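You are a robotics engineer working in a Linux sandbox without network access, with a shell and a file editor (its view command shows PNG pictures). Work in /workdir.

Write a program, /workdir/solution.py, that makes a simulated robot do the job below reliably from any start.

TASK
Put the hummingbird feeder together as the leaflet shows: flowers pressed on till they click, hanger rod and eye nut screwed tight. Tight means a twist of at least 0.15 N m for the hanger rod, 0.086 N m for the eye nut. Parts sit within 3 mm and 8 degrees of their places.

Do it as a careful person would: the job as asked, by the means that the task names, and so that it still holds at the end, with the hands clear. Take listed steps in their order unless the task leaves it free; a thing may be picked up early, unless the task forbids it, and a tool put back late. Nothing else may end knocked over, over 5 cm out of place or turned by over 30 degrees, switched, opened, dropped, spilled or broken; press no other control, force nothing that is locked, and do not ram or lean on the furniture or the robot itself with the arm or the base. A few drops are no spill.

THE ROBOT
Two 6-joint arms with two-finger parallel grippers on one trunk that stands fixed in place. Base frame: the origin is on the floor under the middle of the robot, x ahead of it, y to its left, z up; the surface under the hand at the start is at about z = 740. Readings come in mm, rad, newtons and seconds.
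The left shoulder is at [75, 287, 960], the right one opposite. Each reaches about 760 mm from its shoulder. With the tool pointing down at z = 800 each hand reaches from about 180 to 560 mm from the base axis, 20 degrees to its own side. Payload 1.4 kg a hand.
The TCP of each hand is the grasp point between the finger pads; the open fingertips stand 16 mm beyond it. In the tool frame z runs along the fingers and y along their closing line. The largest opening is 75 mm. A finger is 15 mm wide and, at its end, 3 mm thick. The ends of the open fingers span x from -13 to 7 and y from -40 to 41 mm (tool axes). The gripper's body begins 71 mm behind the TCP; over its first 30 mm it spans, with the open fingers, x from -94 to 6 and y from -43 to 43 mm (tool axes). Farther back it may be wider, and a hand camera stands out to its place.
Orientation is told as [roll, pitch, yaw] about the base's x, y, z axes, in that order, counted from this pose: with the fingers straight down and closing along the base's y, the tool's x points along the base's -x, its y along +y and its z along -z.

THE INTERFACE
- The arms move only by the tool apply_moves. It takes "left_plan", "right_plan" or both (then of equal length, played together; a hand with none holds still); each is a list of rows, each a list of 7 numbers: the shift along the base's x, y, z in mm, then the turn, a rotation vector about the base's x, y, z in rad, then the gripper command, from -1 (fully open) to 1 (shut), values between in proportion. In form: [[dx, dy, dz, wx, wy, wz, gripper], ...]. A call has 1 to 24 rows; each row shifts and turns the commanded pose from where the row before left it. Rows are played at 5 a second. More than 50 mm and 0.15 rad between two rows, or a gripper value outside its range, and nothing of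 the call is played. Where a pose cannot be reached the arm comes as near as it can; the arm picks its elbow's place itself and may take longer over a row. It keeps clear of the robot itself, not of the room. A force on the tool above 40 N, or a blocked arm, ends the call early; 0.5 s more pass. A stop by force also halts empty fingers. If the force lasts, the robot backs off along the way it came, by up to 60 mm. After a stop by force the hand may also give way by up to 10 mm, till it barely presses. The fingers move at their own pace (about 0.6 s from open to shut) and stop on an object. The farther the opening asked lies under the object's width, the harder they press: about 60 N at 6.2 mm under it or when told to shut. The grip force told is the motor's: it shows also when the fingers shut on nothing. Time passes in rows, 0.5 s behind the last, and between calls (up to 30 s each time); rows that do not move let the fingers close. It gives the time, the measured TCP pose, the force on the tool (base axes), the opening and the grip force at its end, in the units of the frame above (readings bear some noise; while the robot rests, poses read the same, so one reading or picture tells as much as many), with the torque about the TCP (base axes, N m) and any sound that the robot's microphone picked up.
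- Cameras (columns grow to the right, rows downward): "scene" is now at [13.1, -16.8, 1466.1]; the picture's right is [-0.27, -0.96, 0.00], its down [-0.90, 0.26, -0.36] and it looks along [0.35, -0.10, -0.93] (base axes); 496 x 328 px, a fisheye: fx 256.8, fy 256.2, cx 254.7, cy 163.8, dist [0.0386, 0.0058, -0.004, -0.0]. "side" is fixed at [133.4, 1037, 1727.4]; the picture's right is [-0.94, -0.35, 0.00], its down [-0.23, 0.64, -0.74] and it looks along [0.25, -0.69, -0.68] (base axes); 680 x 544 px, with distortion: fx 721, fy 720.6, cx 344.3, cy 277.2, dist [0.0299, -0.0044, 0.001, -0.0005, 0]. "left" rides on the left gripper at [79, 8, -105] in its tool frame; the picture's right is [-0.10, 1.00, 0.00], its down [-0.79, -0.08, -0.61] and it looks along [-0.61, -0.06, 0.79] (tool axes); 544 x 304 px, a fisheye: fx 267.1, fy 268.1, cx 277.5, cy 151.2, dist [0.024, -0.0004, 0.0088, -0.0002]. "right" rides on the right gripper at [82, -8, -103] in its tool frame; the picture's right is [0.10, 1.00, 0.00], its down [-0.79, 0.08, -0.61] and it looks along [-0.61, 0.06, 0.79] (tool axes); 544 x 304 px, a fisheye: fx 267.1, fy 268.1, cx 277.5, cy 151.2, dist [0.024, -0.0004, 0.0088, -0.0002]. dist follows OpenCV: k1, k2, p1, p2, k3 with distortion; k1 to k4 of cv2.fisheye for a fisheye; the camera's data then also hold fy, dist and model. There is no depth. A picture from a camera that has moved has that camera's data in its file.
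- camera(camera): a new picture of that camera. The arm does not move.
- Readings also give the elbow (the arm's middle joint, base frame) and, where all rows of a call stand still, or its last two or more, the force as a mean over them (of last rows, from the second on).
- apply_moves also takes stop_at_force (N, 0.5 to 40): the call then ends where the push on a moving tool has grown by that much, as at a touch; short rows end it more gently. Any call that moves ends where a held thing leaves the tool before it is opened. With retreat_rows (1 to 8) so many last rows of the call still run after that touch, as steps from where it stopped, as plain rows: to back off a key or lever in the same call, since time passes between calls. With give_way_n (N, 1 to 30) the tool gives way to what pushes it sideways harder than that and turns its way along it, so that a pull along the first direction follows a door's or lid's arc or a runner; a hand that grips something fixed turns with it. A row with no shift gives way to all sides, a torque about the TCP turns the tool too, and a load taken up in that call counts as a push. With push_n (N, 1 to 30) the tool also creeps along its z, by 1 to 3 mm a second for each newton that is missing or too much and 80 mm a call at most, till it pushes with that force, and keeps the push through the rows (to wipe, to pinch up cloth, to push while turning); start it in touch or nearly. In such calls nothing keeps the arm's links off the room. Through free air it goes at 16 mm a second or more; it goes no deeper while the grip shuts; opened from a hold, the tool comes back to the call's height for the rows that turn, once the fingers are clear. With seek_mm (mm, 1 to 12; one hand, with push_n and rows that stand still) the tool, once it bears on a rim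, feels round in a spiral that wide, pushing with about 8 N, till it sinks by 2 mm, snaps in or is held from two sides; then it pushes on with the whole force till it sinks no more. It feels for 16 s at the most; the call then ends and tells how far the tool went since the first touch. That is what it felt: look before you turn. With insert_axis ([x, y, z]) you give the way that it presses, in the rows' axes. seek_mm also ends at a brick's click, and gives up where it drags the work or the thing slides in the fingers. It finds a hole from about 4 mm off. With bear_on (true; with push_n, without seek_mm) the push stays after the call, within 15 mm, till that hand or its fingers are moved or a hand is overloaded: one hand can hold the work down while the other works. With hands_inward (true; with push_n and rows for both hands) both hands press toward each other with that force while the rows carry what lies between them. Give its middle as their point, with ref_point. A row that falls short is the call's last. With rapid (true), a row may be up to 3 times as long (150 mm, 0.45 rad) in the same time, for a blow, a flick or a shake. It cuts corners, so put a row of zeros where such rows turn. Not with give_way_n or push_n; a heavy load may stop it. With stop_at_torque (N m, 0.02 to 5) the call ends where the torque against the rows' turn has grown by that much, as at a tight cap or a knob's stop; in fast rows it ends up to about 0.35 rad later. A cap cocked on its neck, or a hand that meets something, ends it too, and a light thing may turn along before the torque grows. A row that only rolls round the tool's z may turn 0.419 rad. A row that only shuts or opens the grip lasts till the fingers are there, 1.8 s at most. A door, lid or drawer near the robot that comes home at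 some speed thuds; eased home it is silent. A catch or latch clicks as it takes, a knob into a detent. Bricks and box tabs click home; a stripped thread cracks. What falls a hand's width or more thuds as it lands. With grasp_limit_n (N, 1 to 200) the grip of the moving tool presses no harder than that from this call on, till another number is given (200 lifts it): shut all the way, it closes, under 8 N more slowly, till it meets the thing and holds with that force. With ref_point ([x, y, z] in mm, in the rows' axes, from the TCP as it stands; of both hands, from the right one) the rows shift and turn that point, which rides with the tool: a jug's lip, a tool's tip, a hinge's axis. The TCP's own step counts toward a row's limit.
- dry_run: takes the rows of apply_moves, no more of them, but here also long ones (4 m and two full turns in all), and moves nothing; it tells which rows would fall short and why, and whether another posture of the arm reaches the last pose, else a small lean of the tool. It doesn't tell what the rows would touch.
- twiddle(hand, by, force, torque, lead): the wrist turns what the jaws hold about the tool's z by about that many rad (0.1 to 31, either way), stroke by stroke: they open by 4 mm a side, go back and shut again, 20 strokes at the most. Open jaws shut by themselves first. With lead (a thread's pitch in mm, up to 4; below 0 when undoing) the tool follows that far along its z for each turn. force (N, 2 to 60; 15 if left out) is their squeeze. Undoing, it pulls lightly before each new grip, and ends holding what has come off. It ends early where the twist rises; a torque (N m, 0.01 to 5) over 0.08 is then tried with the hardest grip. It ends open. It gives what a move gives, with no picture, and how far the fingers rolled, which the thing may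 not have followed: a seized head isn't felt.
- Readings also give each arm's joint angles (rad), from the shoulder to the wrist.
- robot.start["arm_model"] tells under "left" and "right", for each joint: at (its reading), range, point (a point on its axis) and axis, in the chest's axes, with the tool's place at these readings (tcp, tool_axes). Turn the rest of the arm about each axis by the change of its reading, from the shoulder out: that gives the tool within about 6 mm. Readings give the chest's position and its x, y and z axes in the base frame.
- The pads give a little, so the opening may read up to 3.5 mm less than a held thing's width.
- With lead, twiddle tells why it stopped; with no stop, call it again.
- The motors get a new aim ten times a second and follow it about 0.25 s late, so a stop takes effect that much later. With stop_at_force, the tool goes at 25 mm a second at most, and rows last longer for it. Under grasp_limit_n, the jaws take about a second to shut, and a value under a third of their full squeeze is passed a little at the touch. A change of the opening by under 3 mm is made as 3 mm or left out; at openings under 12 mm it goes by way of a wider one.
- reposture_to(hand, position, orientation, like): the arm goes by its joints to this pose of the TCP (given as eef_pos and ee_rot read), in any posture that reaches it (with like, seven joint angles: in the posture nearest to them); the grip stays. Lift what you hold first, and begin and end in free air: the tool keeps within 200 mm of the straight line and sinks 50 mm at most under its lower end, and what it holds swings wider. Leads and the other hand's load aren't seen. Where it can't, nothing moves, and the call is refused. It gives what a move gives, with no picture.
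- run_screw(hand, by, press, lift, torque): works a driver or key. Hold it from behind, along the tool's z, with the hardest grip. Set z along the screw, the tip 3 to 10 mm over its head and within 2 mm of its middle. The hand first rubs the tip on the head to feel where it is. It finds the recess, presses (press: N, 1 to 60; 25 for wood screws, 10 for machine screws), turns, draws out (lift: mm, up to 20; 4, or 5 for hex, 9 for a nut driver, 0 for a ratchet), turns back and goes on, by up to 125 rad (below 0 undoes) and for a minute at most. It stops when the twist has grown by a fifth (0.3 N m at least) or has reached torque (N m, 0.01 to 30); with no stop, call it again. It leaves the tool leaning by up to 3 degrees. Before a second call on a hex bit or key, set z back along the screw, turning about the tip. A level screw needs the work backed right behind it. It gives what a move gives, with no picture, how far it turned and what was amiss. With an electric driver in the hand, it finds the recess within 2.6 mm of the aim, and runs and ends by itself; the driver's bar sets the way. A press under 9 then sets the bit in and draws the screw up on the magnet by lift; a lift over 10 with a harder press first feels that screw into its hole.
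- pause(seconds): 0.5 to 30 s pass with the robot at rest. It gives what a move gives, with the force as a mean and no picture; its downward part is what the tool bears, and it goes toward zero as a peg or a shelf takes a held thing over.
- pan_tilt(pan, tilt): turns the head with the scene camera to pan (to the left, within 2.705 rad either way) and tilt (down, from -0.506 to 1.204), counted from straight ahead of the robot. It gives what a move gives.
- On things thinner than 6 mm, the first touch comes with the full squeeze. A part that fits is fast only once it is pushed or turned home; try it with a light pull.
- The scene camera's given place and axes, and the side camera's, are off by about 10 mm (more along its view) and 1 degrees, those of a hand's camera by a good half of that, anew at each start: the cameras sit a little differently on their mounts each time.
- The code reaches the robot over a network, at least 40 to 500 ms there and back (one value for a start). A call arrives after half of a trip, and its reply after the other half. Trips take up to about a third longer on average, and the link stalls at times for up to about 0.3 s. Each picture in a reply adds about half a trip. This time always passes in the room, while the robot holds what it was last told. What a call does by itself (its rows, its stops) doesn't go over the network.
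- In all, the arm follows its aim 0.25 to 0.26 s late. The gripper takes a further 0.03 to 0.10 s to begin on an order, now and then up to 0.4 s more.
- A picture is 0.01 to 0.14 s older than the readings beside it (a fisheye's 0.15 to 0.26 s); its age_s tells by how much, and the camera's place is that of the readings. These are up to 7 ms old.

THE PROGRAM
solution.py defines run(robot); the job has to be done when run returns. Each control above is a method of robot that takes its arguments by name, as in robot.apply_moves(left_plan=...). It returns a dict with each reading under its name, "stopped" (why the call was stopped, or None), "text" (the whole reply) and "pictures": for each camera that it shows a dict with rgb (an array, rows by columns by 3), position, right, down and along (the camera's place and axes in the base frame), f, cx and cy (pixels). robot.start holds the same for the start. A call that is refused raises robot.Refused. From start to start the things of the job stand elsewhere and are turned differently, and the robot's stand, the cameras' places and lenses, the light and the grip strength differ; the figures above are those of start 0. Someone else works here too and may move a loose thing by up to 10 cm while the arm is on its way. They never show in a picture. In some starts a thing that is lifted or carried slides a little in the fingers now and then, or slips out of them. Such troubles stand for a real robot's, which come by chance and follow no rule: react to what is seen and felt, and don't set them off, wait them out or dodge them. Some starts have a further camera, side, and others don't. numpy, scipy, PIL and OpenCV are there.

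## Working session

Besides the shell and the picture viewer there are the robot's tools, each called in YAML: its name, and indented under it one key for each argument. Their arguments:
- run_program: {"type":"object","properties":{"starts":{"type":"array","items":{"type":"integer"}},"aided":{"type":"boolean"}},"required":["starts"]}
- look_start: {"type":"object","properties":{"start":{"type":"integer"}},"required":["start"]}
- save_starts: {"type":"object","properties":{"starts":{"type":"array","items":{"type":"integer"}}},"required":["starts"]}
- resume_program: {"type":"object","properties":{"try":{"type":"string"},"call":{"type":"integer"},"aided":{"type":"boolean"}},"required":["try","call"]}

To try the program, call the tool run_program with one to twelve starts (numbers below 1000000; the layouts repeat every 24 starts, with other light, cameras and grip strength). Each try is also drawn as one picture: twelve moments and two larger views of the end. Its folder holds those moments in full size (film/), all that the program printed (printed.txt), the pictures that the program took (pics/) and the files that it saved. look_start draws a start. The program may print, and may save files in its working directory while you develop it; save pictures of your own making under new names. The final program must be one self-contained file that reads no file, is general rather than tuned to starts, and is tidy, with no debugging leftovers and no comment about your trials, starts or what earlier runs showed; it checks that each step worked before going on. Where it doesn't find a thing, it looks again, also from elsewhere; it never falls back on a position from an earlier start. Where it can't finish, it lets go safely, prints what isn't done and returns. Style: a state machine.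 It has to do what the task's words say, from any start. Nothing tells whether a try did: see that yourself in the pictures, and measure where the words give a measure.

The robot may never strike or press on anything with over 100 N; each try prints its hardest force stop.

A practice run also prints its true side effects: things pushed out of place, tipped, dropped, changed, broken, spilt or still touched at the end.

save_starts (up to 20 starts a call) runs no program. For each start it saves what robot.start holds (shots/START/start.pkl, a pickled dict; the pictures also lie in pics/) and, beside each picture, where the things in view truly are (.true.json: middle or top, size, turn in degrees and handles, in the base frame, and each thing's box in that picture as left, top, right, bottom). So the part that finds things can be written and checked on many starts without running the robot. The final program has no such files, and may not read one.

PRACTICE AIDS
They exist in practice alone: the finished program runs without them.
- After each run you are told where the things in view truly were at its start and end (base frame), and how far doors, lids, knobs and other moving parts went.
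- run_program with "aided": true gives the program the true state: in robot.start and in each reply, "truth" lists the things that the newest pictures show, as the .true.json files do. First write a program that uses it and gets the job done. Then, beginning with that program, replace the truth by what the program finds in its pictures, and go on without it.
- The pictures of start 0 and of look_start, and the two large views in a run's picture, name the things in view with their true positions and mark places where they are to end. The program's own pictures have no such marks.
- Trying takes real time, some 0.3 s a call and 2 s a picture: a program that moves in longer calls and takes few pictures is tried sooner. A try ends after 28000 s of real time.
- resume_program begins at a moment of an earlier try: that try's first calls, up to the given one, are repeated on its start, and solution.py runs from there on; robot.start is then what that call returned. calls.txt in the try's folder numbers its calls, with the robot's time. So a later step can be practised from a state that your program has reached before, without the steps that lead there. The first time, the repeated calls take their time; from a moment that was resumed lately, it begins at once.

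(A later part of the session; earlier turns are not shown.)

```bash
cd /workdir; cat src/p9_job.py; cat dev/trace.py dev/build.py dev/mont.py dev/replay.py
```

```text
# ---------------------------------------------------------------- the job

PARKED = (-1.15, 250, 1000)
SURVEY = ((-0.35, 250, 950, 0, 0, -0.5), (0.15, 380, 930, 0.15, 0.3, 0.4), (0.75, 280, 950, 0, -0.2, -0.3),
          (0.65, 420, 900, 0, 0.1, 0.5))
SWEEP = [(swing, radius, 940, tilt) for radius, tilt in ((260, 0), (430, 0.15))
         for swing in (0.9, 0.3, -0.3, -0.9, -1.5)[::1 if tilt else -1]]
HEAD_VIEWS = ((0.4, 1.0), (-0.4, 1.0), (1.1, 1.1), (-1.1, 1.1))
SQUEEZE = 40


class Step:
    """One step of the leaflet: the part goes on its support, meets it at the entry height and sits at the seat height."""

    def __init__(self, body, support, entry, seat, capture, guides, offset=(0, 0), torque=0.0):
        self.body, self.support, self.entry, self.seat, self.capture = body, support, entry, seat, capture
        self.guides, self.offset, self.torque = guides, np.array([*offset[:2], 0.0]), torque
        self.fast = not torque and body.kind is not FLOWER

    def place(self, height):
        return act(self.support.T, self.offset) + height * UP


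class Job:
    def __init__(self, robot):
        self.rig = Rig(robot)
        self.world, self.sight, self.arms = self.rig.world, self.rig.sight, self.rig.arms
        self.dish, ring, cover, *flowers, rod, guard, moat, nut = self.world.bodies
        self.steps = [
            Step(ring, self.dish, 35.6, 23.7, 2.2, [self.dish]),
            Step(cover, self.dish, 73, 35.8, 1.1, [self.dish, ring]),
            *(Step(flower, cover, 14.6, 8, 0.9, [cover], peg) for flower, peg in zip(flowers, circle(PEG_CIRCLE, 5))),
            Step(rod, self.dish, 73, 59.8, 1.1, [cover, self.dish], torque=0.3),
            Step(guard, rod, 90, 36.8, 1.1, [rod, cover]),
            Step(moat, rod, 105, 70.8, 1.1, [guard, rod]),
            Step(nut, rod, 105, 94, 1.1, [guard, moat, rod], torque=0.18)]
        self.room = self.planner = self.step = self.body = self.grasp = self.rest = self.up = None
        self.arm = None
        self.troubles = 0

    def run(self):
        state = self.survey
        while state:
            try:
                state = state()
            except (Trouble, self.rig.robot.Refused) as trouble:
                print("Trouble:", trouble)
                self.troubles += 1
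                state = self.recover if self.troubles < 4 else None

    # ------------------------------------------------------------ states

    def survey(self):
        """Finds the parts from the head, then lets each hand's camera calibrate its arm on them."""
        for side, arm in self.arms.items():
            arm.reposture(stance(side, *PARKED))
        views = [self.look_from_head(*way) for way in HEAD_VIEWS[:2]]
        self.room = Room(self.world, views)
        for side in reversed(SIDES):
            arm, located = self.use(side), 0
            for where in SURVEY:
                self.go(stance(side, *where))
                for span in (19, FULL_OPENING) * (located < 2):
                    arm.set_fingers(span)
                    located += self.sight.locate_camera(self.rig.picture(side, masked=False), arm.opening)
                self.look()
        self.room = Room(self.world, views)
        self.planner = Planner(self.world, self.room)
        return self.choose

    def choose(self):
        """Decides what comes next."""
        self.step = next((step for step in self.steps if not (step.body.fitted and step.fast)), None)
        if self.step is None:
            return None
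        if self.step.body.fitted:
            return self.screw if self.step.torque else self.press
        self.body = self.dish
        if self.dish.lost:
            return self.find
        if self.planner.site is None:
            self.planner.choose_site(self.dish)
        if self.dish.fitted:
            self.planner.site = self.dish.T[:2, 3]
        crowding = [body for body in self.world.known() if not body.fitted and body is not self.dish
                    and self.planner.spare(body, self.planner.site) < 0]
        if crowding and not self.steps[0].body.fitted:
            self.body = crowding[0]
            return self.prepare([self.body.rest])
        if norm(self.dish.T[:2, 3] - self.planner.site) > 15:
            return self.prepare([0])
        self.dish.fitted = True
        if self.step.body.kind is FLOWER:
            self.take_nearest_flower()
        self.body = self.step.body
        if self.body.lost:
            return self.find
        return self.prepare([None, 0] if self.body.rest == 0 else [next_rest(self.body), self.body.rest])

    def prepare(self, rests):
        """Plans a grasp for the first of these that can be had: fitting the part (None) or a rest to set it down in."""
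        for self.rest in rests:
            self.grasp = self.planner.grasp(self.body, self.fitters() if self.rest is None else SIDES, self.rest)
            if self.grasp:
                return self.pick
        raise Trouble(f"no hand can get at the {self.body.kind.name}")

    def find(self):
        """Looks for a lost part: from the head, then with each hand's camera from all round."""
        self.use(None)
        for way in HEAD_VIEWS:
            self.look_from_head(*way, any_rest=True)
            if not self.body.lost:
                return self.choose
        for side in reversed(SIDES):
            self.use(side).span = FULL_OPENING
            for where in SWEEP:
                self.go(stance(side, *where))
                self.look(any_rest=True)
                if not self.body.lost:
                    return self.choose
        self.sight.disproved.clear()
        raise Trouble(f"the {self.body.kind.name} is nowhere to be seen")

    def pick(self):
        body, arm, world = self.body, self.use(self.grasp.side), self.world
        for _ in range(3):
            arm.span = self.grasp.opening
            self.go(arm.chain.joints(self.grasp.hover(body.T)))
            self.sighted(body)
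            self.grasp = self.planner.grasp(body, [arm.side], self.rest, like=self.grasp)
            if self.grasp is None:
                return self.choose
            off = difference(self.grasp.hover(body.T), arm.tool())
            if norm(off[:3]) < 14 and norm(off[3:]) < 0.12 and arm.span == self.grasp.opening:
                break
        else:
            raise Trouble(f"the {body.kind.name} is not where it seems")
        grasp, hold = self.grasp, self.grasp.hold
        out = way_out(grasp.R)
        arm.glide(grasp.hover(body.T))
        arm.glide(shifted(grasp.tool(body.T), 14 * out))
        self.sighted(body)
        arm.glide(shifted(grasp.tool(body.T), 1.0 * out), pace=0.12, free=False)
        self.look(body)
        arm.settle(grasp.tool(body.T), hold.in_tool, np.diag([1, 1, 0.8, 0.02, 0.02, 0.04]), tries=4)
        arm.set_fingers(0, SQUEEZE)
        if not hold.width - 4.5 < arm.opening < grasp.opening - 6:
            raise Trouble(f"the fingers have not closed on the {body.kind.name}")
        self.up = arm.tool()[2, :3]
        self.take_over(body, hold)
        self.raise_by(28)
        self.look(body)
        return self.fit if self.rest is None else self.set_down

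    def set_down(self):
        body, arm, world = self.body, self.arm, self.world
        lying = 1 < body.kind.rests[body.rest][0] < 2

        def up():
            return self.up if lying and self.rest == body.rest else rest_up(body.kind, self.rest, body.T[:3, :3])

        fitters = self.fitters(body)
        taker = arm.side if arm.side in fitters or not fitters else fitters[0]
        spot, R = self.planner.berth(body, up(), self.rest, self.grasp.opening, taker,
                                     self.planner.site if body is self.dish else None)

        def goal(height):
            resting = self.planner.resting(body, up(), self.rest)
            return pose(rot_z(rotvec(R @ resting[:3, :3].T)[2]), [*spot, height]) @ resting

        self.go(arm.chain.joints(goal(24)))
        self.look(body)
        arm.glide(goal(4))
        arm.settle(goal(4), body.T[:3, 3], np.diag([4, 4, 2, 0.02, 0.02, 0.1]), tries=2)
        arm.glide(goal(-2.5), pace=0.06, free=False)
        self.release()
        tilt, height = body.kind.rests[self.rest]
        R = body.T[:3, :3]
        level = math.cos(tilt) * UP + math.sin(tilt) * unit(R[:, 2] * [1, 1, 0])
        world.place(body, pose(turn_onto(R[:, 2], level) @ R, [*body.T[:2, 3], TABLE_Z + height]), 3 * RESTING + FIRM + 0.05 * SPIN)
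        body.rest, body.sure = self.rest, self.rest == 0
        arm.glide(shifted(arm.tool(), norm(difference(self.grasp.hover(body.T), self.grasp.tool(body.T))[:3]) * way_out(arm.tool()[:3, :3])))
        self.look(body)
        return self.choose

    def fit(self):
        step, body, arm, world = self.step, self.body, self.arm, self.world
        high = max(step.entry, DISH.height * (body.kind is RING)) + 14
        R = self.planner.fitting_turn(arm.side, body.T, [step.place(high), step.place(step.seat)], self.grasp.opening,
                                      [body], bool(step.torque))
        if R is None:
            self.rest = 0
            return self.set_down

        def goal(height, offset=(0, 0)):
            turned = turn_onto(R @ body.T[:3, 2], UP) @ R
            return pose(turned, step.place(height) + [*offset, 0] - turned @ body.T[:3, 3])

        def height():
            return world.pose(body)[2, 3] - step.support.T[2, 3]

        aside = R[:2, 1] * (body.kind.radius + 25) * (body.kind in (COVER, GUARD))
        aside *= np.sign(aside @ (arm.tool()[:2, 3] - step.place(0)[:2]))
        self.go(arm.chain.joints(goal(high, aside)))
        self.sighted(body, *step.guides)
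        arm.glide(goal(high))
        arm.glide(goal(step.entry + 4), pace=0.12)
        spots = offsets_fine = np.mgrid[-5:5.01:0.25, -5:5.01:0.25].reshape(2, -1).T
        belief = np.exp(-0.5 * (spots ** 2).sum(1) / 0.9 ** 2) + 0.03 * np.exp(-0.5 * (spots ** 2).sum(1) / 2.5 ** 2)
        catches = 0.9 / (1 + np.exp((np.linalg.norm(spots[:, None] - spots, axis=-1) - step.capture) / 0.2))
        for _ in range(16):
            self.look(body, *step.guides)
            offset = spots[np.argmax(catches @ belief)]
            way = arm.dip_way(body.T[:3, 3])[0]
            tolerance = np.diag([0.35 * step.capture] * 2 + [1, 0.015, 0.015, 0.15])
            tolerance[:3, 2] = 1.6 * way
            arm.settle(shifted(goal(step.entry, offset), -3.5 * way), body.T[:3, 3], tolerance, tries=8)
            arm.dip(body.T[:3, 3], height() - step.entry + 5)
            if height() < step.entry - 2:
                break
            landed = (world.pose(body)[:3, 3] - step.place(0))[:2]
            belief *= 1 - catches[np.argmin(np.linalg.norm(spots - landed, axis=1))]
            self.look(body, *step.guides)
            arm.glide(goal(step.entry + 4), pace=0.1, free=False)
        else:
            raise Trouble(f"the {body.kind.name} does not go on")
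        offset = (world.pose(body)[:3, 3] - step.place(0))[:2]
        arm.glide(goal(step.seat - 2, offset), pace=0.08, force=-2 * UP)
        self.look(body, *step.guides)
        self.release()
        body.fitted = True
        self.raise_by(45)
        self.look(body, *step.guides)
        return self.choose

    def press(self):
        self.step.fast = True
        return self.choose

    def screw(self):
        return None

    def recover(self):
        arm = self.arm
        if any(body.hand for body in self.world.bodies):
            return None
        self.raise_by(50)
        return self.choose

    # ------------------------------------------------------------ helpers

    def use(self, side):
        """Parks the other arm and returns this one."""
        if self.arm is not None and self.arm.side != side:
            self.go(stance(self.arm.side, *PARKED))
        self.arm = self.arms.get(side)
        return self.arm

    def held(self):
        return next((body for body in self.world.bodies if body.hand), None)

    def go(self, q):
        arm, load = self.arm, self.held()
        if slack(q) < -0.02:
            raise Trouble(f"the {arm.side} arm can't reach there")
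        path = self.room.route(arm.side, np.clip(q, Q_LOW, Q_HIGH), max(arm.opening, arm.span), load)
        arm.follow(path, pace=0.5 if load else 0.8)

    def raise_by(self, height):
        self.arm.glide(shifted(self.arm.tool(), height * UP), pace=0.15, free=False)

    def look(self, *first, any_rest=False):
        return self.study(self.rig.picture(self.arm.side), first, any_rest)

    def look_from_head(self, pan, tilt, any_rest=False):
        self.rig.call("pan_tilt", pan=pan, tilt=tilt)
        view = self.rig.picture("scene")
        self.study(view, (), any_rest)
        return view

    def study(self, view, first, any_rest):
        seen = self.sight.track(view, first)
        return seen + self.sight.search(view, [body for body in self.world.bodies if body.lost], any_rest)

    def sighted(self, body, *others):
        if body not in self.look(body, *others):
            raise Trouble(f"the {body.kind.name} is not to be seen where it should be")

    def fitters(self, body=None):
        """The arms that can fit a part."""
        body = body or self.body
        step = next((step for step in self.steps if step.body is body), None)
        if step is None:
            return list(SIDES)
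        hold = HOLDS[body.kind][0]
        height = {RING: 87, COVER: 87, FLOWER: 65, ROD: 100, GUARD: 165, MOAT: 180, NUT: 195}[body.kind] + hold.point[2] + hold.in_tool[2]
        sides = []
        for side in SIDES:
            out = unit(self.planner.site - arm_base(side)[:2])
            place = [*(self.planner.site + out * PEG_CIRCLE * (body.kind is FLOWER)), TABLE_Z + height]
            q = self.planner.joints(side, stacked(turns(rot_z, AROUND) @ DOWN, place))
            if not np.isnan(q).any() if step.torque else (slack(q) > 0.1).any():
                sides.append(side)
        return sides

    def take_nearest_flower(self):
        """The flowers are alike, so the handiest one is taken for the next peg."""
        waiting = [step for step in self.steps if step.body.kind is FLOWER and not step.body.fitted]
        nearest = min(waiting, key=lambda step: np.inf if step.body.lost else norm(step.body.T[:2, 3] - self.planner.site))
        self.step.body, nearest.body = nearest.body, self.step.body

    def take_over(self, body, hold):
        """The closed fingers have drawn the part to their middle."""
        world = self.world
        world.attach(body, self.arm.side)
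        point = act(body.T, hold.point)
        world.blur(world.doubt([body], [0.4, 2, 0.3, 0.02, 0.015, 0.06], point))
        world.require(world.rows(body.slot, lever(point - body.T[:3, 3]))[1:2], -point[1:2], 0.5 if body.kind in (FLOWER, NUT) else 0.15)

    def release(self):
        body = self.held()
        self.world.detach(body)
        self.arm.set_fingers(self.grasp.opening)


def run(robot):
    Job(robot).run()


# DEV-ONLY tracing
import pickle, time, traceback, os, functools
np.set_printoptions(precision=1,suppress=True,linewidth=200)
class Logged:
    def __init__(s, robot):
        s._r = robot; s.start = robot.start; s.Refused = robot.Refused; s.log = [('start', {}, s.slim(robot.start))]
    def slim(s, r):
        r = dict(r); r['pictures'] = {k: {a: b for a, b in p.items() if a != 'rgb'} for k, p in r.get('pictures', {}).items()}
        return r
    def __getattr__(s, n):
        if n.startswith('_'): raise AttributeError(n)
        f = getattr(s._r, n)
        def g(**kw):
            r = f(**kw); s.log.append((n, kw, s.slim(r)))
            snd=[l for l in r['text'].split('\n') if 'sound' in l.lower() or 'heard' in l.lower()]
            if snd or r.get('stopped'): tr('   !!',snd,r.get('stopped'))
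            return r
        return g
D={'job':None,'out':[],'base':0}
def ncall(): return len(D['job'].rig.robot.log)-1+D['base']
def tr(*a):
    D['out'].append(f"{ncall():4d} "+' '.join(str(x) for x in a))
def short(b): return b.kind.name.split()[-1][:4]+(str(D['job'].world.bodies.index(b)-2) if b.kind is FLOWER else '')
def rel():
    j=D['job']; b=j.held()
    if b is None or j.step is None or b is not j.step.body or j.rest is not None: return ''
    T=j.world.pose(b); p=T[:3,3]-j.step.place(0)
    return f"rel {p[0]:.2f} {p[1]:.2f} h {p[2]:.2f} tilt {T[0,2]*1e3:.0f} {T[1,2]*1e3:.0f}" if norm(p[:2])<30 else ''
def wrapm(cls,name,after):
    old=getattr(cls,name)
    @functools.wraps(old)
    def f(self,*a,**k):
        r=old(self,*a,**k); after(self,r,*a,**k); return r
    setattr(cls,name,f)
FITS=[]
wrapm(Sight,'fit',lambda s,r,view,cam,body,T,C: FITS.append((body,r)))
_study=Job.study
def study(self,view,first,any_rest):
    FITS.clear(); t=time.time(); r=_study(self,view,first,any_rest); d={}
    for b,f in FITS:
        if f.count and (b in first or b in r and self.room is None): d.setdefault(b,[]).append(f)
    b=self.held()
    tr('  look',view.name,f'{time.time()-t:.1f}s',' '.join(f"{short(b)}:{v[0].score:.2f}/{v[0].count}/{v[0].surprise:.1f}"+('' if b in r else 'X') for b,v in d.items()),f'+{len(r)}',
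       'lost '+','.join(short(b) for b in self.world.bodies if b.lost) if any(b.lost for b in self.world.bodies) else '',
       f"inhand {b.T[:3,3]} {b.T[:3,2]*1e3}" if b else '',rel())
    return r
Job.study=study
def fz(a): return a.rig.reading.get(a.side+'_mean force',a.rig.reading[a.side+'_force'])
wrapm(Arm,'dip',lambda s,r,*a: tr('  dip',rel(),fz(s)))
wrapm(Arm,'settle',lambda s,r,goal,point,*a,**k: tr('  settled',difference(goal@pose(t=point),s.tool()@pose(t=point))*[1,1,1,1e3,1e3,1e3],rel()))
wrapm(Arm,'glide',lambda s,r,T,**k: tr('  glide',difference(T,s.tool())[:3],rel(),fz(s)) if k.get('force') is not None or k.get('free')==False else 0)
wrapm(Arm,'set_fingers',lambda s,r,*a: tr('  fingers',s.span,s.opening,s.rig.reading[s.side+'_gripper_force'],rel()))
wrapm(Planner,'choose_site',lambda s,r,*a: tr('  site',s.site))
wrapm(Planner,'berth',lambda s,r,*a: tr('  berth',r[0],r[1][:,2]*10))
def state(name):
    old=getattr(Job,name)
    def f(self):
        g=self.grasp
        if name!='choose': tr(name.upper(),short(self.body) if self.body else '',f"t={self.rig.reading['t']:.0f}",*((g.side,'rest',self.rest,'hold',g.hold.point,f'lean {math.acos(-g.R[2,2]):.2f} cant {g.R[2,1]:.2f} cost {g.cost:.1f}') if name=='pick' else ()))
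        if name in ('choose','press','screw','fit'):
            r=self.rig.robot; n=ncall(); self.rig.robot=None; rd=self.rig.reading; self.rig.reading=r.slim(rd)
            os.makedirs('ck',exist_ok=True); pickle.dump((name,Pk.dumps(self)),open(f'ck/{n}.pkl','wb')); self.rig.robot=r
        try: return old(self)
        except Exception as e: tr('TROUBLE',repr(e)); raise
    f.__name__=name; setattr(Job,name,f)
class Pk:
    """pickles with this module's classes and constants by name"""
    @staticmethod
    def table():
        G=globals(); t={k:v for k,v in G.items() if isinstance(v,(type,Kind)) and (isinstance(v,Kind) or v.__module__==Job.__module__)}
        t.update({f'hold {k.name} {i}':h for k,hs in HOLDS.items() for i,h in enumerate(hs)}); return t
    @staticmethod
    def dumps(o):
        import io,copyreg; ids={id(v):k for k,v in Pk.table().items()}; f=io.BytesIO()
        class P(pickle.Pickler):
            def persistent_id(s,x): return ids.get(id(x))
        P(f,2).dump(o); return f.getvalue()
    @staticmethod
    def loads(b):
        import io; t=Pk.table()
        class U(pickle.Unpickler):
            def persistent_load(s,k): return t[k]
        return U(io.BytesIO(b)).load()
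for _n in ('survey','choose','find','pick','set_down','fit','press','screw','recover','inspect'):
    if hasattr(Job,_n): state(_n)
RESUME=None
def run(robot):
    robot=Logged(robot); t0=time.time()
    try:
        if RESUME:
            name,b=pickle.load(open(RESUME[0],'rb')); job=D['job']=Pk.loads(b); job.rig.robot=robot; D['base']=int(RESUME[0].split('/')[-1][:-4])
            job.survey=getattr(job,RESUME[1] or name)
        else: job=D['job']=Job(robot)
        job.run()
    except Exception: tr(traceback.format_exc()); print(traceback.format_exc()[-500:])
    finally:
        pickle.dump(robot.log,open('log.pkl','wb')); open('trace.txt','w').write('\n'.join(D['out'])+'\n'); print(f'real {time.time()-t0:.0f}s cpu {time.process_time():.0f}s')
import glob,sys
def source(upto='z'): return ''.join(open(f).read() for f in sorted(glob.glob('/workdir/src/p*.py')) if f.split('/')[-1][:2]<=upto)
def module(upto='z'):
    open('/tmp/sol.py','w').write(source(upto)); sys.path.insert(0,'/tmp'); import sol; return sol
if __name__=='__main__':
    open('/workdir/solution.py','w').write(source()+''.join(open('/workdir/dev/'+f).read() for f in sys.argv[1:]))
import sys, cv2, numpy as np
# usage: mont.py out cols scale rot files...
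out, cols, sc, rot = sys.argv[1], int(sys.argv[2]), float(sys.argv[3]), int(sys.argv[4])
ims=[]
for f in sys.argv[5:]:
    crop=None
    if ':' in f: f,c=f.split(':'); crop=list(map(int,c.split(',')))
    im=cv2.imread(f)
    if crop: im=im[crop[1]:crop[3],crop[0]:crop[2]]
    if rot: im=im[::-1,::-1]
    im=cv2.resize(im,None,fx=sc,fy=sc,interpolation=cv2.INTER_CUBIC)
    cv2.putText(im,f.split('/')[-1][:-4],(3,12),0,0.45,(0,255,255),1)
    ims.append(im)
h=max(i.shape[0] for i in ims); w=max(i.shape[1] for i in ims)
ims=[cv2.copyMakeBorder(i,0,h-i.shape[0],0,w-i.shape[1],0) for i in ims]
while len(ims)%cols: ims.append(np.zeros_like(ims[0]))
cv2.imwrite(out,np.vstack([np.hstack(ims[i:i+cols]) for i in range(0,len(ims),cols)]))
import pickle,cv2,numpy as np,glob
def load(d):
    L=pickle.load(open(d+'/log.pkl','rb')); files={c:sorted(glob.glob(f'{d}/pics/*_{c}.png'),key=lambda f:int(f.split('/')[-1].split('_')[0])) for c in('left','right','scene','side')}
    for i,(n,k,r) in enumerate(L):
        for c,p in r.get('pictures',{}).items():
            if files[c]: p['file']=files[c].pop(0)
    return L
def pic(p):
    return dict(p,rgb=cv2.imread(p['file'])[:,:,::-1].copy())
```

View /workdir/start0/pics/000_scene.png

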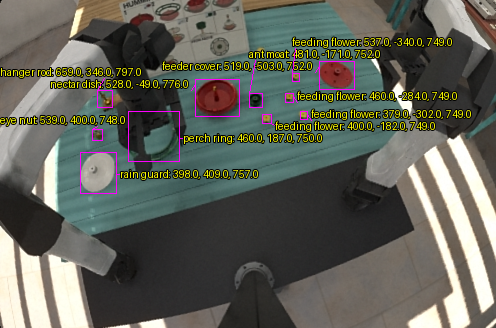

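run_program:
  starts: [4,0]

```text
start 4: the program ran to its end; ended at 580 s after 365 calls; force stops 0; side effects: none; picture: runs/014_start4/film.png
truly, at the start (base frame, mm): nectar dish middle [426.0, -44.0, 776.0], turned -91.0 degrees; perch ring middle [369.0, 199.0, 750.0], turned -176.0 degrees; feeder cover middle [500.0, -243.0, 752.0], turned -2.0 degrees; rain guard middle [345.0, 438.0, 757.0], turned -6.0 degrees; ant moat middle [392.0, -449.0, 752.0], turned -11.0 degrees; feeding flower middle [541.0, -107.0, 749.0], turned -51.0 degrees; feeding flower middle [345.0, -237.0, 749.0], turned 157.0 degrees; feeding flower middle [619.0, -37.0, 749.0], turned 176.0 degrees; feeding flower middle [629.0, -92.0, 749.0], turned -1.0 degrees; feeding flower middle [421.0, -354.0, 749.0], turned -5.0 degrees; hanger rod middle [568.0, 225.0, 797.0], turned -65.0 degrees; eye nut middle [603.0, 393.0, 748.0], turned -64.0 degrees; drilled block middle [580.0, 198.0, 746.0], turned -65.0 degrees
truly, at the end (base frame, mm): nectar dish middle [300.0, -4.0, 776.0], turned -72.0 degrees; perch ring middle [300.0, -2.0, 774.0], turned 155.0 degrees; feeder cover middle [300.0, -4.0, 788.0], turned 48.0 degrees; rain guard middle [345.0, 438.0, 757.0], turned -6.0 degrees; ant moat middle [392.0, -449.0, 752.0], turned -11.0 degrees; feeding flower middle [256.0, 0.0, 795.0], turned 111.0 degrees; feeding flower middle [291.0, 39.0, 795.0], turned 159.0 degrees; feeding flower middle [283.0, -44.0, 795.0], turned 138.0 degrees; feeding flower middle [333.0, -34.0, 795.0], turned 30.0 degrees; feeding flower middle [338.0, 18.0, 795.0], turned 127.0 degrees; hanger rod middle [300.0, -4.0, 860.0], turned 29.0 degrees; eye nut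 middle [603.0, 393.0, 748.0], turned -64.0 degrees; drilled block middle [578.0, 197.0, 746.0], turned -64.0 degrees
real 630s cpu 26s

start 0: the program ran to its end; ended at 550 s after 330 calls; force stops 0; side effects: none; picture: runs/014_start0/film.png
truly, at the start (base frame, mm): nectar dish middle [528.0, -49.0, 776.0], turned -84.0 degrees; perch ring middle [460.0, 187.0, 750.0], turned -101.0 degrees; feeder cover middle [519.0, -503.0, 752.0], turned 17.0 degrees; rain guard middle [398.0, 409.0, 757.0], turned 158.0 degrees; ant moat middle [481.0, -171.0, 752.0], turned 84.0 degrees; feeding flower middle [400.0, -182.0, 749.0], turned 77.0 degrees; feeding flower middle [460.0, -284.0, 749.0], turned 69.0 degrees; feeding flower middle [537.0, -340.0, 749.0], turned -39.0 degrees; feeding flower middle [379.0, -302.0, 749.0], turned 66.0 degrees; feeding flower middle [697.0, -261.0, 749.0], turned 22.0 degrees; hanger rod middle [659.0, 346.0, 797.0], turned -86.0 degrees; eye nut middle [539.0, 400.0, 748.0], turned 129.0 degrees
truly, at the end (base frame, mm): nectar dish middle [301.0, -13.0, 776.0], turned -55.0 degrees; perch ring middle [302.0, -11.0, 774.0], turned -169.0 degrees; feeder cover middle [301.0, -13.0, 788.0], turned 46.0 degrees; rain guard middle [398.0, 409.0, 757.0], turned 158.0 degrees; ant moat middle [481.0, -171.0, 752.0], turned 84.0 degrees; feeding flower middle [340.0, 7.0, 794.0], turned 176.0 degrees; feeding flower middle [257.0, -7.0, 794.0], turned 137.0 degrees; feeding flower middle [281.0, -53.0, 795.0], turned -51.0 degrees; feeding flower middle [293.0, 30.0, 795.0], turned 78.0 degrees; feeding flower middle [332.0, -44.0, 795.0], turned 58.0 degrees; hanger rod middle [301.0, -13.0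, 860.0], turned -56.0 degrees; eye nut middle [539.0, 400.0, 748.0], turned 129.0 degrees
Trouble: the perch ring is not to be seen where it should be
real 587s cpu 24s
```

```bash
cd /workdir; cat runs/014_start4/trace.txt | cut -c1-170
```

```text
   0 SURVEY  t=0
   4   look scene 1.5s dish:0.85/114/0.9 ring:0.79/350/0.5 cove:0.96/67/1.5 guar:0.97/75/1.5 moat:0.72/25/0.8 rod:0.40/43/0.6 flow5:0.90/18/0.2 nut:0.35/36/1.1 flow1:0.98
   6   look scene 0.1s ring:0.82/347/0.8 dish:0.83/116/0.3 guar:0.95/70/0.4 cove:0.95/68/0.3 nut:0.61/27/0.1 moat:0.63/27/0.4 flow3:0.95/15/0.4 flow5:0.90/17/0.5 flow1:0.
   8   fingers 19.0 19.1 0.0 
  10   fingers 75.0 74.7 0.0 
  12   look right 0.1s  +5   
  14   look right 0.3s  +5   
  16   look right 0.1s  +5   
  18   look right 0.2s  +8   
  21   fingers 19.0 18.7 0.1 
  23   fingers 75.0 75.0 0.1 
  25   look left 0.1s  +6   
  27   look left 0.1s  +5   
  29   look left 0.1s  +3   
  31   look left 0.1s  +6   
  31   site [300.   0.]
  31 PICK dish t=51 right rest 0 hold [ 0.  0. 62.] lean 0.10 cant 0.00 cost 0.0
  35   look right 0.1s dish:0.83/82/0.8 +8   
  38   look right 0.1s dish:0.82/83/1.0 +6   
  39   glide [-0.5 -0.2 -0.9]  [1.2, 0.2, 1.2]
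  40   look right 0.1s dish:0.82/82/0.7 +6   
  42   settled [-0.7  0.4  0.5  4.3  2.3  1. ] 
  43   fingers 0.0 7.2 49.8 
  44   glide [2.  1.4 9. ]  [0.9, 0.3, -3.7]
  45   look right 0.1s dish:0.88/63/0.7 +7  inhand [ 5.3  0.2 60.3] [ -91.5   -1.8 -995.8] 
  45 SET_DOWN dish t=76
  45   berth [300.   0.] [  0.6   0.7 -10. ]
  47   look right 0.1s dish:0.89/63/0.3 +4  inhand [ 5.3  0.2 60.3] [ -91.7   -1.1 -995.8] 
  48   settled [ 1.2  1.2  0.6  5.6 -1.9 -4.9] 
  49   glide [ 0.8  0.5 -1.7]  [-0.3, -0.1, 2.4]
  50   fingers 22.0 22.3 0.0 
  52   look right 0.1s dish:0.81/81/1.1 +5   
  52 PICK ring t=87 left rest None hold [-35.3 -85.3  15.4] lean 0.00 cant 0.00 cost 0.0
  56   look left 0.1s ring:0.82/226/0.9 +4   
  59   look left 0.1s ring:0.74/182/0.4 +3   
  60   glide [ 0.5  0.1 -1.4]  [-0.7, 0.0, 2.0]
  61   look left 0.1s ring:0.77/164/1.0 +3   
  64   settled [-0.7  0.3 -0.3  4.2  6.2  5.5] 
  65   fingers 0.0 5.7 36.4 
  66   glide [-1.1  0.   0.8]  [0.2, -1.4, -2.3]
  67   look left 0.1s ring:0.80/178/1.7 +3  inhand [-6.9 92.4 22.2] [   -8.9    -3.6 -1000. ] 
  67 FIT ring t=113
  69   look left 0.1s ring:0.82/176/0.5 dish:0.87/80/1.2 +2  inhand [-6.8 92.3 22.2] [  -9.9   -3.1 -999.9] rel -1.25 1.01 h 86.78 tilt 6 5
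  72   look left 0.1s ring:0.76/174/0.2 dish:0.69/92/1.2 +2  inhand [-6.7 92.3 22.2] [ -10.1   -2.8 -999.9] rel -0.07 -0.27 h 39.39 tilt -0 4
  73   settled [-0.4 -0.3 -0.3  7.  -3.4 17.7] rel 1.17 -1.25 h 39.39 tilt 3 7
  74   dip rel -0.27 1.78 h 31.50 tilt 12 -9 [-0.9, 2.4, 0.8]
  75   glide [ 0.8 -0.9 -1.5] rel -0.83 2.51 h 23.18 tilt 7 -7 [0.2, -2.8, 5.7]
  76   look left 0.1s ring:0.62/123/1.2 dish:0.56/68/2.5 +2  inhand [-6.8 92.4 20.3] [  -1.5  -19.2 -999.8] rel -0.29 1.55 h 24.31 tilt -10 -12
  77   fingers 21.3 21.7 0.1 
  78   glide [ 0.5 -1.2  2.4]  [-1.0, -1.0, -1.7]
  79   look left 0.1s ring:0.65/202/2.5 dish:0.72/63/1.7 +2   
  79 PICK cove t=133 right rest None hold [ 0.  0. 16.] lean 0.00 cant 0.00 cost 0.0
  83   look right 0.0s cove:0.91/59/1.3 +4   
  86   look right 0.1s cove:0.91/68/0.9 +5   
  87   glide [-1.4  0.7 -0.9]  [0.6, -0.2, 1.5]
  88   look right 0.1s cove:0.90/65/1.1 +5   
  89   settled [-1.   0.3 -0.7 -5.6  2.2  9.7] 
  90   fingers 0.0 23.2 35.6 
  91   glide [1.8 0.2 8.8]  [-1.0, -0.4, -2.4]
  92   look right 0.1s cove:0.90/69/0.5 +4  inhand [-0.7  0.2 25.4] [   7.7   -6.4 -999.9] 
  92 FIT cove t=157
  94   look right 0.1s cove:0.75/48/0.2 ring:0.93/152/1.8 dish:0.84/71/0.4 +6  inhand [-0.7  0.2 25.2] [   8.9   -6.5 -999.9] 
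  97   look right 0.1s ring:0.75/76/1.4 cove:0.81/57/0.1 +3  inhand [-0.6  0.2 25.2] [   8.6   -6.  -999.9] rel -1.19 -0.95 h 75.66 tilt 5 1
 100   settled [ 0.2  0.3  1.  -7.4  0.8 -7.8] rel 0.68 0.83 h 75.53 tilt -1 -7
 101   dip rel -0.34 -0.61 h 69.56 tilt 7 4 [-0.3, -0.6, 0.1]
 102   glide [-0.6 -0.8 -1.5] rel 0.17 0.01 h 35.33 tilt 5 6 [2.6, 1.7, 6.6]
 103   look right 0.1s ring:0.85/163/1.2 dish:0.65/20/0.5 cove:0.77/55/0.5 +5  inhand [-0.7  0.2 25.1] [   9.8   -6.8 -999.9] rel 0.37 -0.28 h 35.75 tilt 4 4
 104   fingers 37.8 38.1 0.0 
 105   glide [ 0.7 -0.7  1.6]  [-0.5, -0.1, -2.1]
 106   look right 0.1s ring:0.80/170/1.5 dish:0.65/21/0.5 cove:0.88/41/1.1 +4   
 106 PICK flow3 t=180 right rest None hold [ 0.   0.  17.5] lean 0.00 cant 0.00 cost 0.0
 108   look right 0.1s flow3:0.60/76/0.3 +5   
 111   look right 0.1s flow3:0.83/93/0.6 +6   
 112   glide [ 0.2  0.6 -0.9]  [0.6, 0.2, 0.7]
 113   look right 0.1s flow3:0.76/100/0.5 +6   
 115   settled [-0.1 -0.3 -0.5 -3.7 -5.6 -2.9] 
 116   fingers 0.0 25.6 36.3 
 117   glide [-1.9 -0.4 -1.3]  [0.4, 0.8, -2.3]
 118   look right 0.1s flow3:0.77/61/0.7 +5  inhand [ 0.7 -0.1 24.4] [    3.5    -2.1 -1000. ] 
 118 FIT flow3 t=196
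 121   look right 0.1s cove:0.76/40/1.4 flow3:0.70/57/1.1 +5  inhand [ 0.9 -0.1 24.5] [ -14.4    4.8 -999.9] rel -1.98 -0.28 h 32.30 tilt 17 4
 124   look right 0.1s cove:0.78/39/0.9 flow3:0.60/57/1.0 +6  inhand [ 0.9 -0.1 24.5] [ -20.9   12.2 -999.7] rel 0.21 0.52 h 17.16 tilt 7 7
 130   settled [-0.  -0.   0.7  9.3 -2.9 31.6] rel 1.01 1.23 h 17.42 tilt 3 9
 131   dip rel -0.51 -0.44 h 11.44 tilt 12 20 [-0.8, -1.1, 0.9]
 132   glide [ 0.2 -0.4 -2.7] rel -0.73 0.09 h 8.67 tilt -1 -5 [2.5, 3.5, 3.2]
 133   look right 0.1s cove:0.75/44/1.1 flow3:0.66/59/0.4 +5  inhand [ 0.9 -0.1 24.5] [ -24.2   13.2 -999.6] rel -0.59 -0.22 h 9.16 tilt 2 -3
 134   fingers 40.0 39.6 0.0 
 135   glide [ 1.  -0.2  1.5]  [-0.8, 1.5, -2.1]
 136   look right 0.1s cove:0.89/46/0.9 flow3:0.77/78/2.2 +5   
 136 PRESS flow3 t=223
 136 PICK flow1 t=223 right rest None hold [ 0.   0.  17.5] lean 0.00 cant 0.00 cost 0.8
 138   look right 0.2s flow1:0.57/75/1.7 +3   
 141   look right 0.1s flow1:0.81/92/0.5 +3   
 142   glide [1.3 1.3 1.5]  [-2.7, -0.1, 1.5]
 143   look right 0.1s flow1:0.75/98/0.5 +3   
 144   settled [-0.2 -0.4 -0.1 -5.4 -2.5 -0.5] 
 145   fingers 0.0 25.7 35.5 
 146   glide [2.1 0.3 7.8]  [0.1, 0.8, -2.2]
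 147   look right 0.1s flow1:0.79/53/0.6 +3  inhand [-0.2  0.2 23.5] [    8.5     1.  -1000. ] 
 147 FIT flow1 t=239
 151   look right 0.1s cove:0.80/50/1.7 flow1:0.77/57/0.9 +4  inhand [-0.1  0.1 23.4] [   -6.7    -1.8 -1000. ] rel 2.56 3.11 h 32.54 tilt 3 8
 154   look right 0.1s cove:0.60/54/1.9 flow1:0.73/50/0.8 +4  inhand [ 0.1  0.1 23.2] [ -14.     1.4 -999.9] rel 0.22 0.15 h 17.54 tilt -3 7
 156   settled [ -0.1   0.4   0.7  -0.3  -7.1 -66.1] rel 1.03 1.09 h 17.45 tilt 7 -0
 157   dip rel -0.37 -1.77 h 11.00 tilt 16 16 [-0.8, -0.8, 1.7]
 158   glide [ 0.5 -0.8 -2.8] rel -0.81 -0.95 h 8.79 tilt -4 -3 [1.7, 4.0, 2.6]
 159   look right 0.1s cove:0.61/56/1.2 flow1:0.73/57/1.0 +4  inhand [ 0.1  0.1 23.1] [ -12.2    0.3 -999.9] rel -0.55 -0.93 h 9.15 tilt -3 -4
 160   fingers 40.0 39.7 0.0 
 161   glide [ 0.5 -0.3 -0.2]  [-0.4, -0.8, -2.7]
 162   look right 0.1s cove:0.85/51/1.4 flow1:0.77/80/1.5 +5   
 162 PRESS flow1 t=270
 162 PICK flow4 t=270 right rest 0 hold [ 0.   0.  17.5] lean 0.60 cant 0.00 cost 1.1
 164   look right 0.1s flow4:0.88/96/1.0 +4   
 167   look right 0.1s flow4:0.82/122/0.8 +4   
 168   glide [-3.3 -2.8 -2.7]  [-7.1, -3.7, 1.6]
 169   look right 0.1s flow4:0.72/126/0.9 +3   
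 173   settled [-0.1  0.5 -1.5  7.8 -0.6 -0.7] 
 174   fingers 0.0 26.0 36.1 
 175   glide [-3.6 -2.3 -4.7]  [-2.5, -1.8, -2.0]
 176   look right 0.1s flow4:0.72/84/0.7 +4  inhand [11.4  0.2 21.4] [-567.3  -14.5 -823.4] 
 176 SET_DOWN flow4 t=290
 176   berth [ 470 -140] [ 5.4  1.8 -8.2]
 179   look right 0.1s flow4:0.68/74/0.3 +4  inhand [11.3  0.3 21.5] [-567.1  -14.9 -823.5] 
 181   settled [-0.7  1.2 -0.4 -0.1  2.3  1.7] 
 182   glide [-3.6 -0.3 -1.8]  [-1.5, -2.0, 4.0]
 183   fingers 40.0 40.0 0.1 
 185   look right 0.1s flow4:0.88/103/0.8 +4   
 185 PICK flow4 t=306 right rest None hold [ 0.   0.  17.5] lean 0.00 cant 0.00 cost 0.0
 187   look right 0.1s flow4:0.80/81/1.4 +4   
 190   look right 0.1s flow4:0.79/96/0.3 +4   
 191   glide [1.4 1.  1.5]  [-0.6, -0.4, 1.3]
 192   look right 0.0s flow4:0.78/99/0.4 +2   
 194   settled [ 0.2  0.   0.3  1.7 -0.  12.2] 
 195   fingers 0.0 25.9 35.7 
 196   glide [0.3 0.1 2. ]  [-0.3, -0.7, -2.4]
 197   look right 0.1s flow4:0.81/59/0.8 +4  inhand [-0.5 -0.1 23.2] [  10.6   14.1 -999.8] 
 197 FIT flow4 t=322
 199   look right 0.2s cove:0.60/51/2.5 flow4:0.76/58/0.4 +8  inhand [-0.6 -0.  23.3] [   8.8   10.7 -999.9] rel 0.62 -3.79 h 26.76 tilt 7 9
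 202   look right 0.2s cove:0.61/46/1.4 flow4:0.76/58/0.5 +8  inhand [-0.6 -0.  23.2] [  10.1    9.9 -999.9] rel -1.36 -1.13 h 15.72 tilt 4 7
 207   settled [-0.3 -0.2 -0.1  1.4  6.3  9.4] rel 1.73 1.43 h 18.15 tilt -6 1
 208   dip rel -0.52 -0.68 h 10.64 tilt 9 16 [-1.1, -1.7, 0.4]
 209   glide [-0.3 -0.4 -2.2] rel -0.15 -0.27 h 8.23 tilt -5 2 [2.5, 2.0, 2.7]
 210   look right 0.2s cove:0.57/45/1.1 flow4:0.71/57/0.5 +8  inhand [-0.5 -0.  23.2] [  10.    10.3 -999.9] rel -0.25 -0.37 h 8.81 tilt -5 0
 211   fingers 40.0 39.9 0.1 
 212   glide [-2.8 -2.7 -4.4]  [-0.9, -0.6, -2.6]
 213   look right 0.2s cove:0.84/50/1.4 flow4:0.71/75/1.6 +9   
 213 PRESS flow4 t=346
 213 PICK flow2 t=346 right rest 0 hold [ 0.   0.  17.5] lean 0.60 cant 0.00 cost 1.1
 215   look right 0.0s flow2:0.86/97/0.6 +2   
 218   look right 0.0s flow2:0.81/118/0.9 +1   
 219   glide [-0.3  0.5 -1.7]  [-4.9, -1.6, 1.3]
 220   look right 0.0s flow2:0.66/122/0.9 +1   
 224   settled [ 0.3 -0.1  0.8 -6.6  6.   8.5] 
 225   fingers 0.0 25.9 35.6 
 226   glide [0.8 0.  6.1]  [-0.4, 0.8, -2.8]
 227   look right 0.0s flow2:0.74/87/0.8 +1  inhand [ 9.4  0.  19.5] [-569.6   -2.8 -821.9] 
 227 SET_DOWN flow2 t=364
 227   berth [ 470 -140] [ 5.4  1.9 -8.2]
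 229   look right 0.0s flow2:0.63/85/0.5 +3  inhand [ 9.4 -0.1 19.4] [-571.2    2.9 -820.8] 
 230   settled [ 1.8  0.3  0.6  3.9 -6.3 -0.2] 
 231   glide [-1.9 -1.3 -2.4]  [-1.0, 0.3, 3.5]
 232   fingers 40.0 39.9 0.1 
 234   look right 0.1s flow2:0.85/100/0.5 +4   
 234 PICK flow2 t=376 right rest None hold [ 0.   0.  17.5] lean 0.00 cant 0.00 cost 0.0
 236   look right 0.1s flow2:0.78/78/1.3 +3   
 239   look right 0.1s flow2:0.76/92/1.1 +3   
 240   glide [-1.2 -0.8 -0.3]  [-1.2, -0.2, 1.3]
 241   look right 0.0s flow2:0.74/102/0.4 +2   
 245   settled [-1.5 -0.7 -1.2 -1.8  8.1 -4.5] 
 246   fingers 0.0 26.0 36.4 
 247   glide [0.3 0.4 2.7]  [0.1, -0.1, -1.9]
 248   look right 0.1s flow2:0.77/64/0.8 +3  inhand [ 3.1  0.2 24.9] [ -37.4   -6.8 -999.3] 
 248 FIT flow2 t=395
 250   look right 0.2s cove:0.78/42/1.0 flow2:0.77/61/0.4 +7  inhand [ 3.1  0.1 25. ] [ -46.8   -3.4 -998.9] rel 2.93 -1.66 h 29.37 tilt -1 1
 253   look right 0.2s cove:0.75/43/1.8 flow2:0.73/63/1.3 +7  inhand [ 2.8 -0.1 24.8] [  28.4    9.  -999.6] rel 2.63 2.67 h 19.64 tilt -64 -55
 257   settled [   0.2    0.6    1.    -1.9  -10.1 -130.1] rel 0.99 0.56 h 17.13 tilt 10 -1
 258   dip rel -1.53 -2.35 h 9.53 tilt 25 15 [-2.7, -3.3, 0.0]
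 259   glide [ 0.1 -1.8 -2.8] rel -1.54 -0.61 h 8.80 tilt -5 3 [3.4, 2.8, 1.7]
 260   look right 0.2s cove:0.77/51/1.3 flow2:0.70/59/0.9 +7  inhand [ 3.1 -0.1 24.2] [  50.2    6.2 -998.7] rel -1.08 -0.75 h 9.44 tilt -19 -17
 261   fingers 40.0 40.0 0.0 
 262   glide [1.3 0.6 0.5]  [-0.5, 0.0, -2.4]
 263   look right 0.2s cove:0.85/64/2.1 flow2:0.67/76/1.4 +7   
 263 PRESS flow2 t=419
 263 PICK flow5 t=419 right rest None hold [ 0.   0.  17.5] lean 0.00 cant 0.00 cost 0.0
 265   look right 0.1s flow5:0.57/75/0.5 +2   
 268   look right 0.0s flow5:0.78/93/0.3 +2   
 269   glide [1.2 0.3 2.5]  [-1.0, 0.2, 0.7]
 270   look right 0.0s flow5:0.80/100/0.6 +2   
 271   settled [-0.8  0.6 -0.1 -0.7 -2.6  4.3] 
 272   fingers 0.0 25.9 35.6 
 273   glide [-1.4  0.3 -0.8]  [0.3, 0.7, -2.6]
 274   look right 0.0s flow5:0.77/59/0.5 +2  inhand [ 1.6 -0.1 23.5] [  20.7    9.9 -999.7] 
 274 FIT flow5 t=434
 277   look right 0.2s cove:0.80/36/1.5 flow5:0.71/46/0.7 +7  inhand [ 1.6 -0.1 23.5] [  24.3    4.5 -999.7] rel -2.73 1.33 h 27.44 tilt 14 -2
 280   look right 0.3s cove:0.86/46/1.2 flow5:0.69/57/0.8 +7  inhand [ 2.6 -0.2 22.5] [ -39.7   11.9 -999.1] rel -1.07 -2.36 h 19.05 tilt -32 57
 288   settled [ -0.3  -0.5  -1.3  17.1 -12.8 -93.5] rel 1.17 1.69 h 19.41 tilt 12 18
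 289   dip rel -0.70 -1.25 h 11.42 tilt 23 33 [-2.1, -2.5, 1.3]
 290   glide [-0.2 -1.1 -3.5] rel -0.39 0.01 h 9.49 tilt -4 -6 [2.5, 4.3, 1.4]
 291   look right 0.2s cove:0.83/42/0.7 flow5:0.56/63/0.7 +8  inhand [ 2.8 -0.2 22.3] [ -43.8    6.6 -999. ] rel -0.01 -0.46 h 9.79 tilt -2 1
 292   fingers 40.0 39.8 0.1 
 293   glide [-1.2 -0.2 -1.9]  [0.3, -0.8, -2.1]
 294   look right 0.3s cove:0.94/37/0.8 flow5:0.78/79/0.6 +10   
 294 PRESS flow5 t=468
 294 PICK rod t=468 left rest 0 hold [ 0.  0. 72.] lean 0.20 cant 0.00 cost 0.3
 299   look left 0.1s rod:0.11/134/0.7 +3   
 302   look left 0.1s rod:0.79/169/4.0 +4   
 303   glide [ 0.1 -1.4  0.1]  [-0.6, 0.6, 1.5]
 304   look left 0.1s rod:0.85/223/2.8 +5   
 308   settled [ 0.  -1.   0.3  7.5  2.1 15.4] 
 309   fingers 0.0 5.3 37.5 
 310   glide [ 2.6 -0.6  9.3]  [0.3, 0.0, -3.3]
 311   look left 0.1s rod:0.80/174/0.8 +6  inhand [21.3  0.1 66.8] [-303.5   -2.1 -952.8] 
 311 SET_DOWN rod t=500
 311   berth [450 180] [ 2.8 -1.1 -9.5]
 313   look left 0.1s rod:0.87/173/0.1 +5  inhand [21.4  0.  66.7] [-304.6   -0.8 -952.5] 
 315   settled [ 0.9 -1.6  1.  -3.2 -7.2 -2.2] 
 316   glide [ 1.5 -1.4 -2.6]  [0.8, 0.0, 4.7]
 317   fingers 19.8 20.4 0.2 
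 319   look left 0.2s rod:0.80/182/0.9 +7   
 319 PICK rod t=515 left rest None hold [ 0.  0. 72.] lean 0.00 cant 0.00 cost 0.0
 321   look left 0.2s rod:0.74/141/1.2 +7   
 324   look left 0.1s rod:0.78/209/1.4 +4   
 325   glide [-0.4  0.6 -0.3]  [-0.4, 0.9, 1.8]
 326   look left 0.1s rod:0.78/212/0.7 +4   
 328   settled [-0.1 -0.2  0.1  1.8 -0.3 -0.8] 
 329   fingers 0.0 5.1 37.2 
 330   glide [ 1.3 -0.2  5.9]  [0.3, 0.4, -3.5]
 331   look left 0.1s rod:0.78/127/0.7 +5  inhand [-1.  -0.1 71.4] [    9.3     2.8 -1000. ] 
 331 FIT rod t=532
 334   look left 0.3s rod:0.66/96/0.7 cove:0.85/52/1.8 +9  inhand [-0.9 -0.1 71.3] [  10.1    3.1 -999.9] rel 2.47 2.84 h 88.56 tilt -4 -4
 337   look left 0.3s rod:0.54/108/0.8 cove:0.90/42/0.9 +9  inhand [-0.8 -0.1 71.2] [  11.5    2.6 -999.9] rel 0.71 0.39 h 73.48 tilt 1 -6
 339   settled [-0.2  0.6 -1.1  4.7  3.4 -5.6] rel 1.17 -1.63 h 77.62 tilt -3 5
 340   dip rel -0.55 0.34 h 71.57 tilt 8 -7 [-2.6, 3.0, -0.7]
 341   look left 0.2s rod:0.56/107/0.6 cove:0.88/45/0.6 +9  inhand [-0.8 -0.1 71. ] [  12.4    2.7 -999.9] rel -0.53 -0.06 h 71.63 tilt 8 -7
 342   glide [-0.5  0.8 -0.7] rel 0.69 -0.91 h 77.67 tilt -2 2 [2.5, -3.2, -0.9]
 343   look left 0.2s rod:0.60/106/0.4 cove:0.90/41/0.3 +9  inhand [-0.7 -0.1 70.9] [  12.9    2.3 -999.9] rel 0.34 -0.89 h 77.72 tilt -1 1
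 347   settled [ -0.1   0.3  -1.   -0.5   2.1 -36.9] rel 1.56 -1.57 h 77.48 tilt -2 -1
 348   dip rel -0.41 -0.11 h 71.67 tilt 10 -11 [0.0, 1.4, 0.7]
 349   look left 0.3s rod:0.56/107/0.5 cove:0.87/45/0.6 +9  inhand [-0.7 -0.1 70.9] [  13.8    2.2 -999.9] rel -0.21 0.13 h 71.66 tilt 10 -12
 350   glide [-0.2  0.3  1.3] rel 0.17 -0.02 h 75.72 tilt 1 -3 [3.0, -2.1, -1.0]
 351   look left 0.3s rod:0.59/107/0.3 cove:0.92/43/0.7 +9  inhand [-0.7 -0.1 70.8] [  14.     2.1 -999.9] rel 0.30 -0.48 h 75.98 tilt 0 -3
 352   settled [  0.4  -0.5   0.8  -6.3   1.9 -25.2] rel 1.52 -0.68 h 75.73 tilt -2 -6
 353   dip rel -0.00 -0.17 h 72.80 tilt 5 -11 [-0.8, 1.2, -0.3]
 354   look left 0.3s rod:0.53/107/0.4 cove:0.90/54/1.4 +9  inhand [-0.7 -0.1 70.8] [  14.6    2.1 -999.9] rel 1.03 0.31 h 73.01 tilt 4 -11
 355   glide [-0.9  0.6  0.4] rel 0.97 -0.35 h 76.62 tilt -1 -3 [2.9, -3.8, -1.2]
 356   look left 0.3s rod:0.59/108/0.3 cove:0.88/41/0.9 +9  inhand [-0.7 -0.1 70.7] [  14.6    2.  -999.9] rel 0.01 -0.51 h 76.23 tilt 0 -4
 359   settled [  0.4   0.1   0.6  -7.6   2.1 -45.5] rel 1.78 -0.78 h 75.92 tilt -2 -8
 360   dip rel -0.44 0.63 h 70.63 tilt 10 -17 [-1.3, 0.7, -0.4]
 361   glide [ 1.1  0.9 -8.3] rel -2.43 -0.50 h 66.15 tilt 12 3 [-0.4, 0.3, 8.5]
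 362   look left 0.3s rod:0.58/108/0.8 cove:0.93/56/2.1 +9  inhand [-1.9 -0.4 69.6] [  44.2    7.6 -999. ] rel 0.12 -0.25 h 68.95 tilt -15 -13
 363   fingers 19.8 20.0 0.1 
 364   glide [ 0.9 -1.  -1.5]  [-0.2, -0.3, -2.5]
 365   look left 0.3s rod:0.72/143/1.3 cove:0.84/47/0.5 +9   
 365 SCREW rod t=580
```

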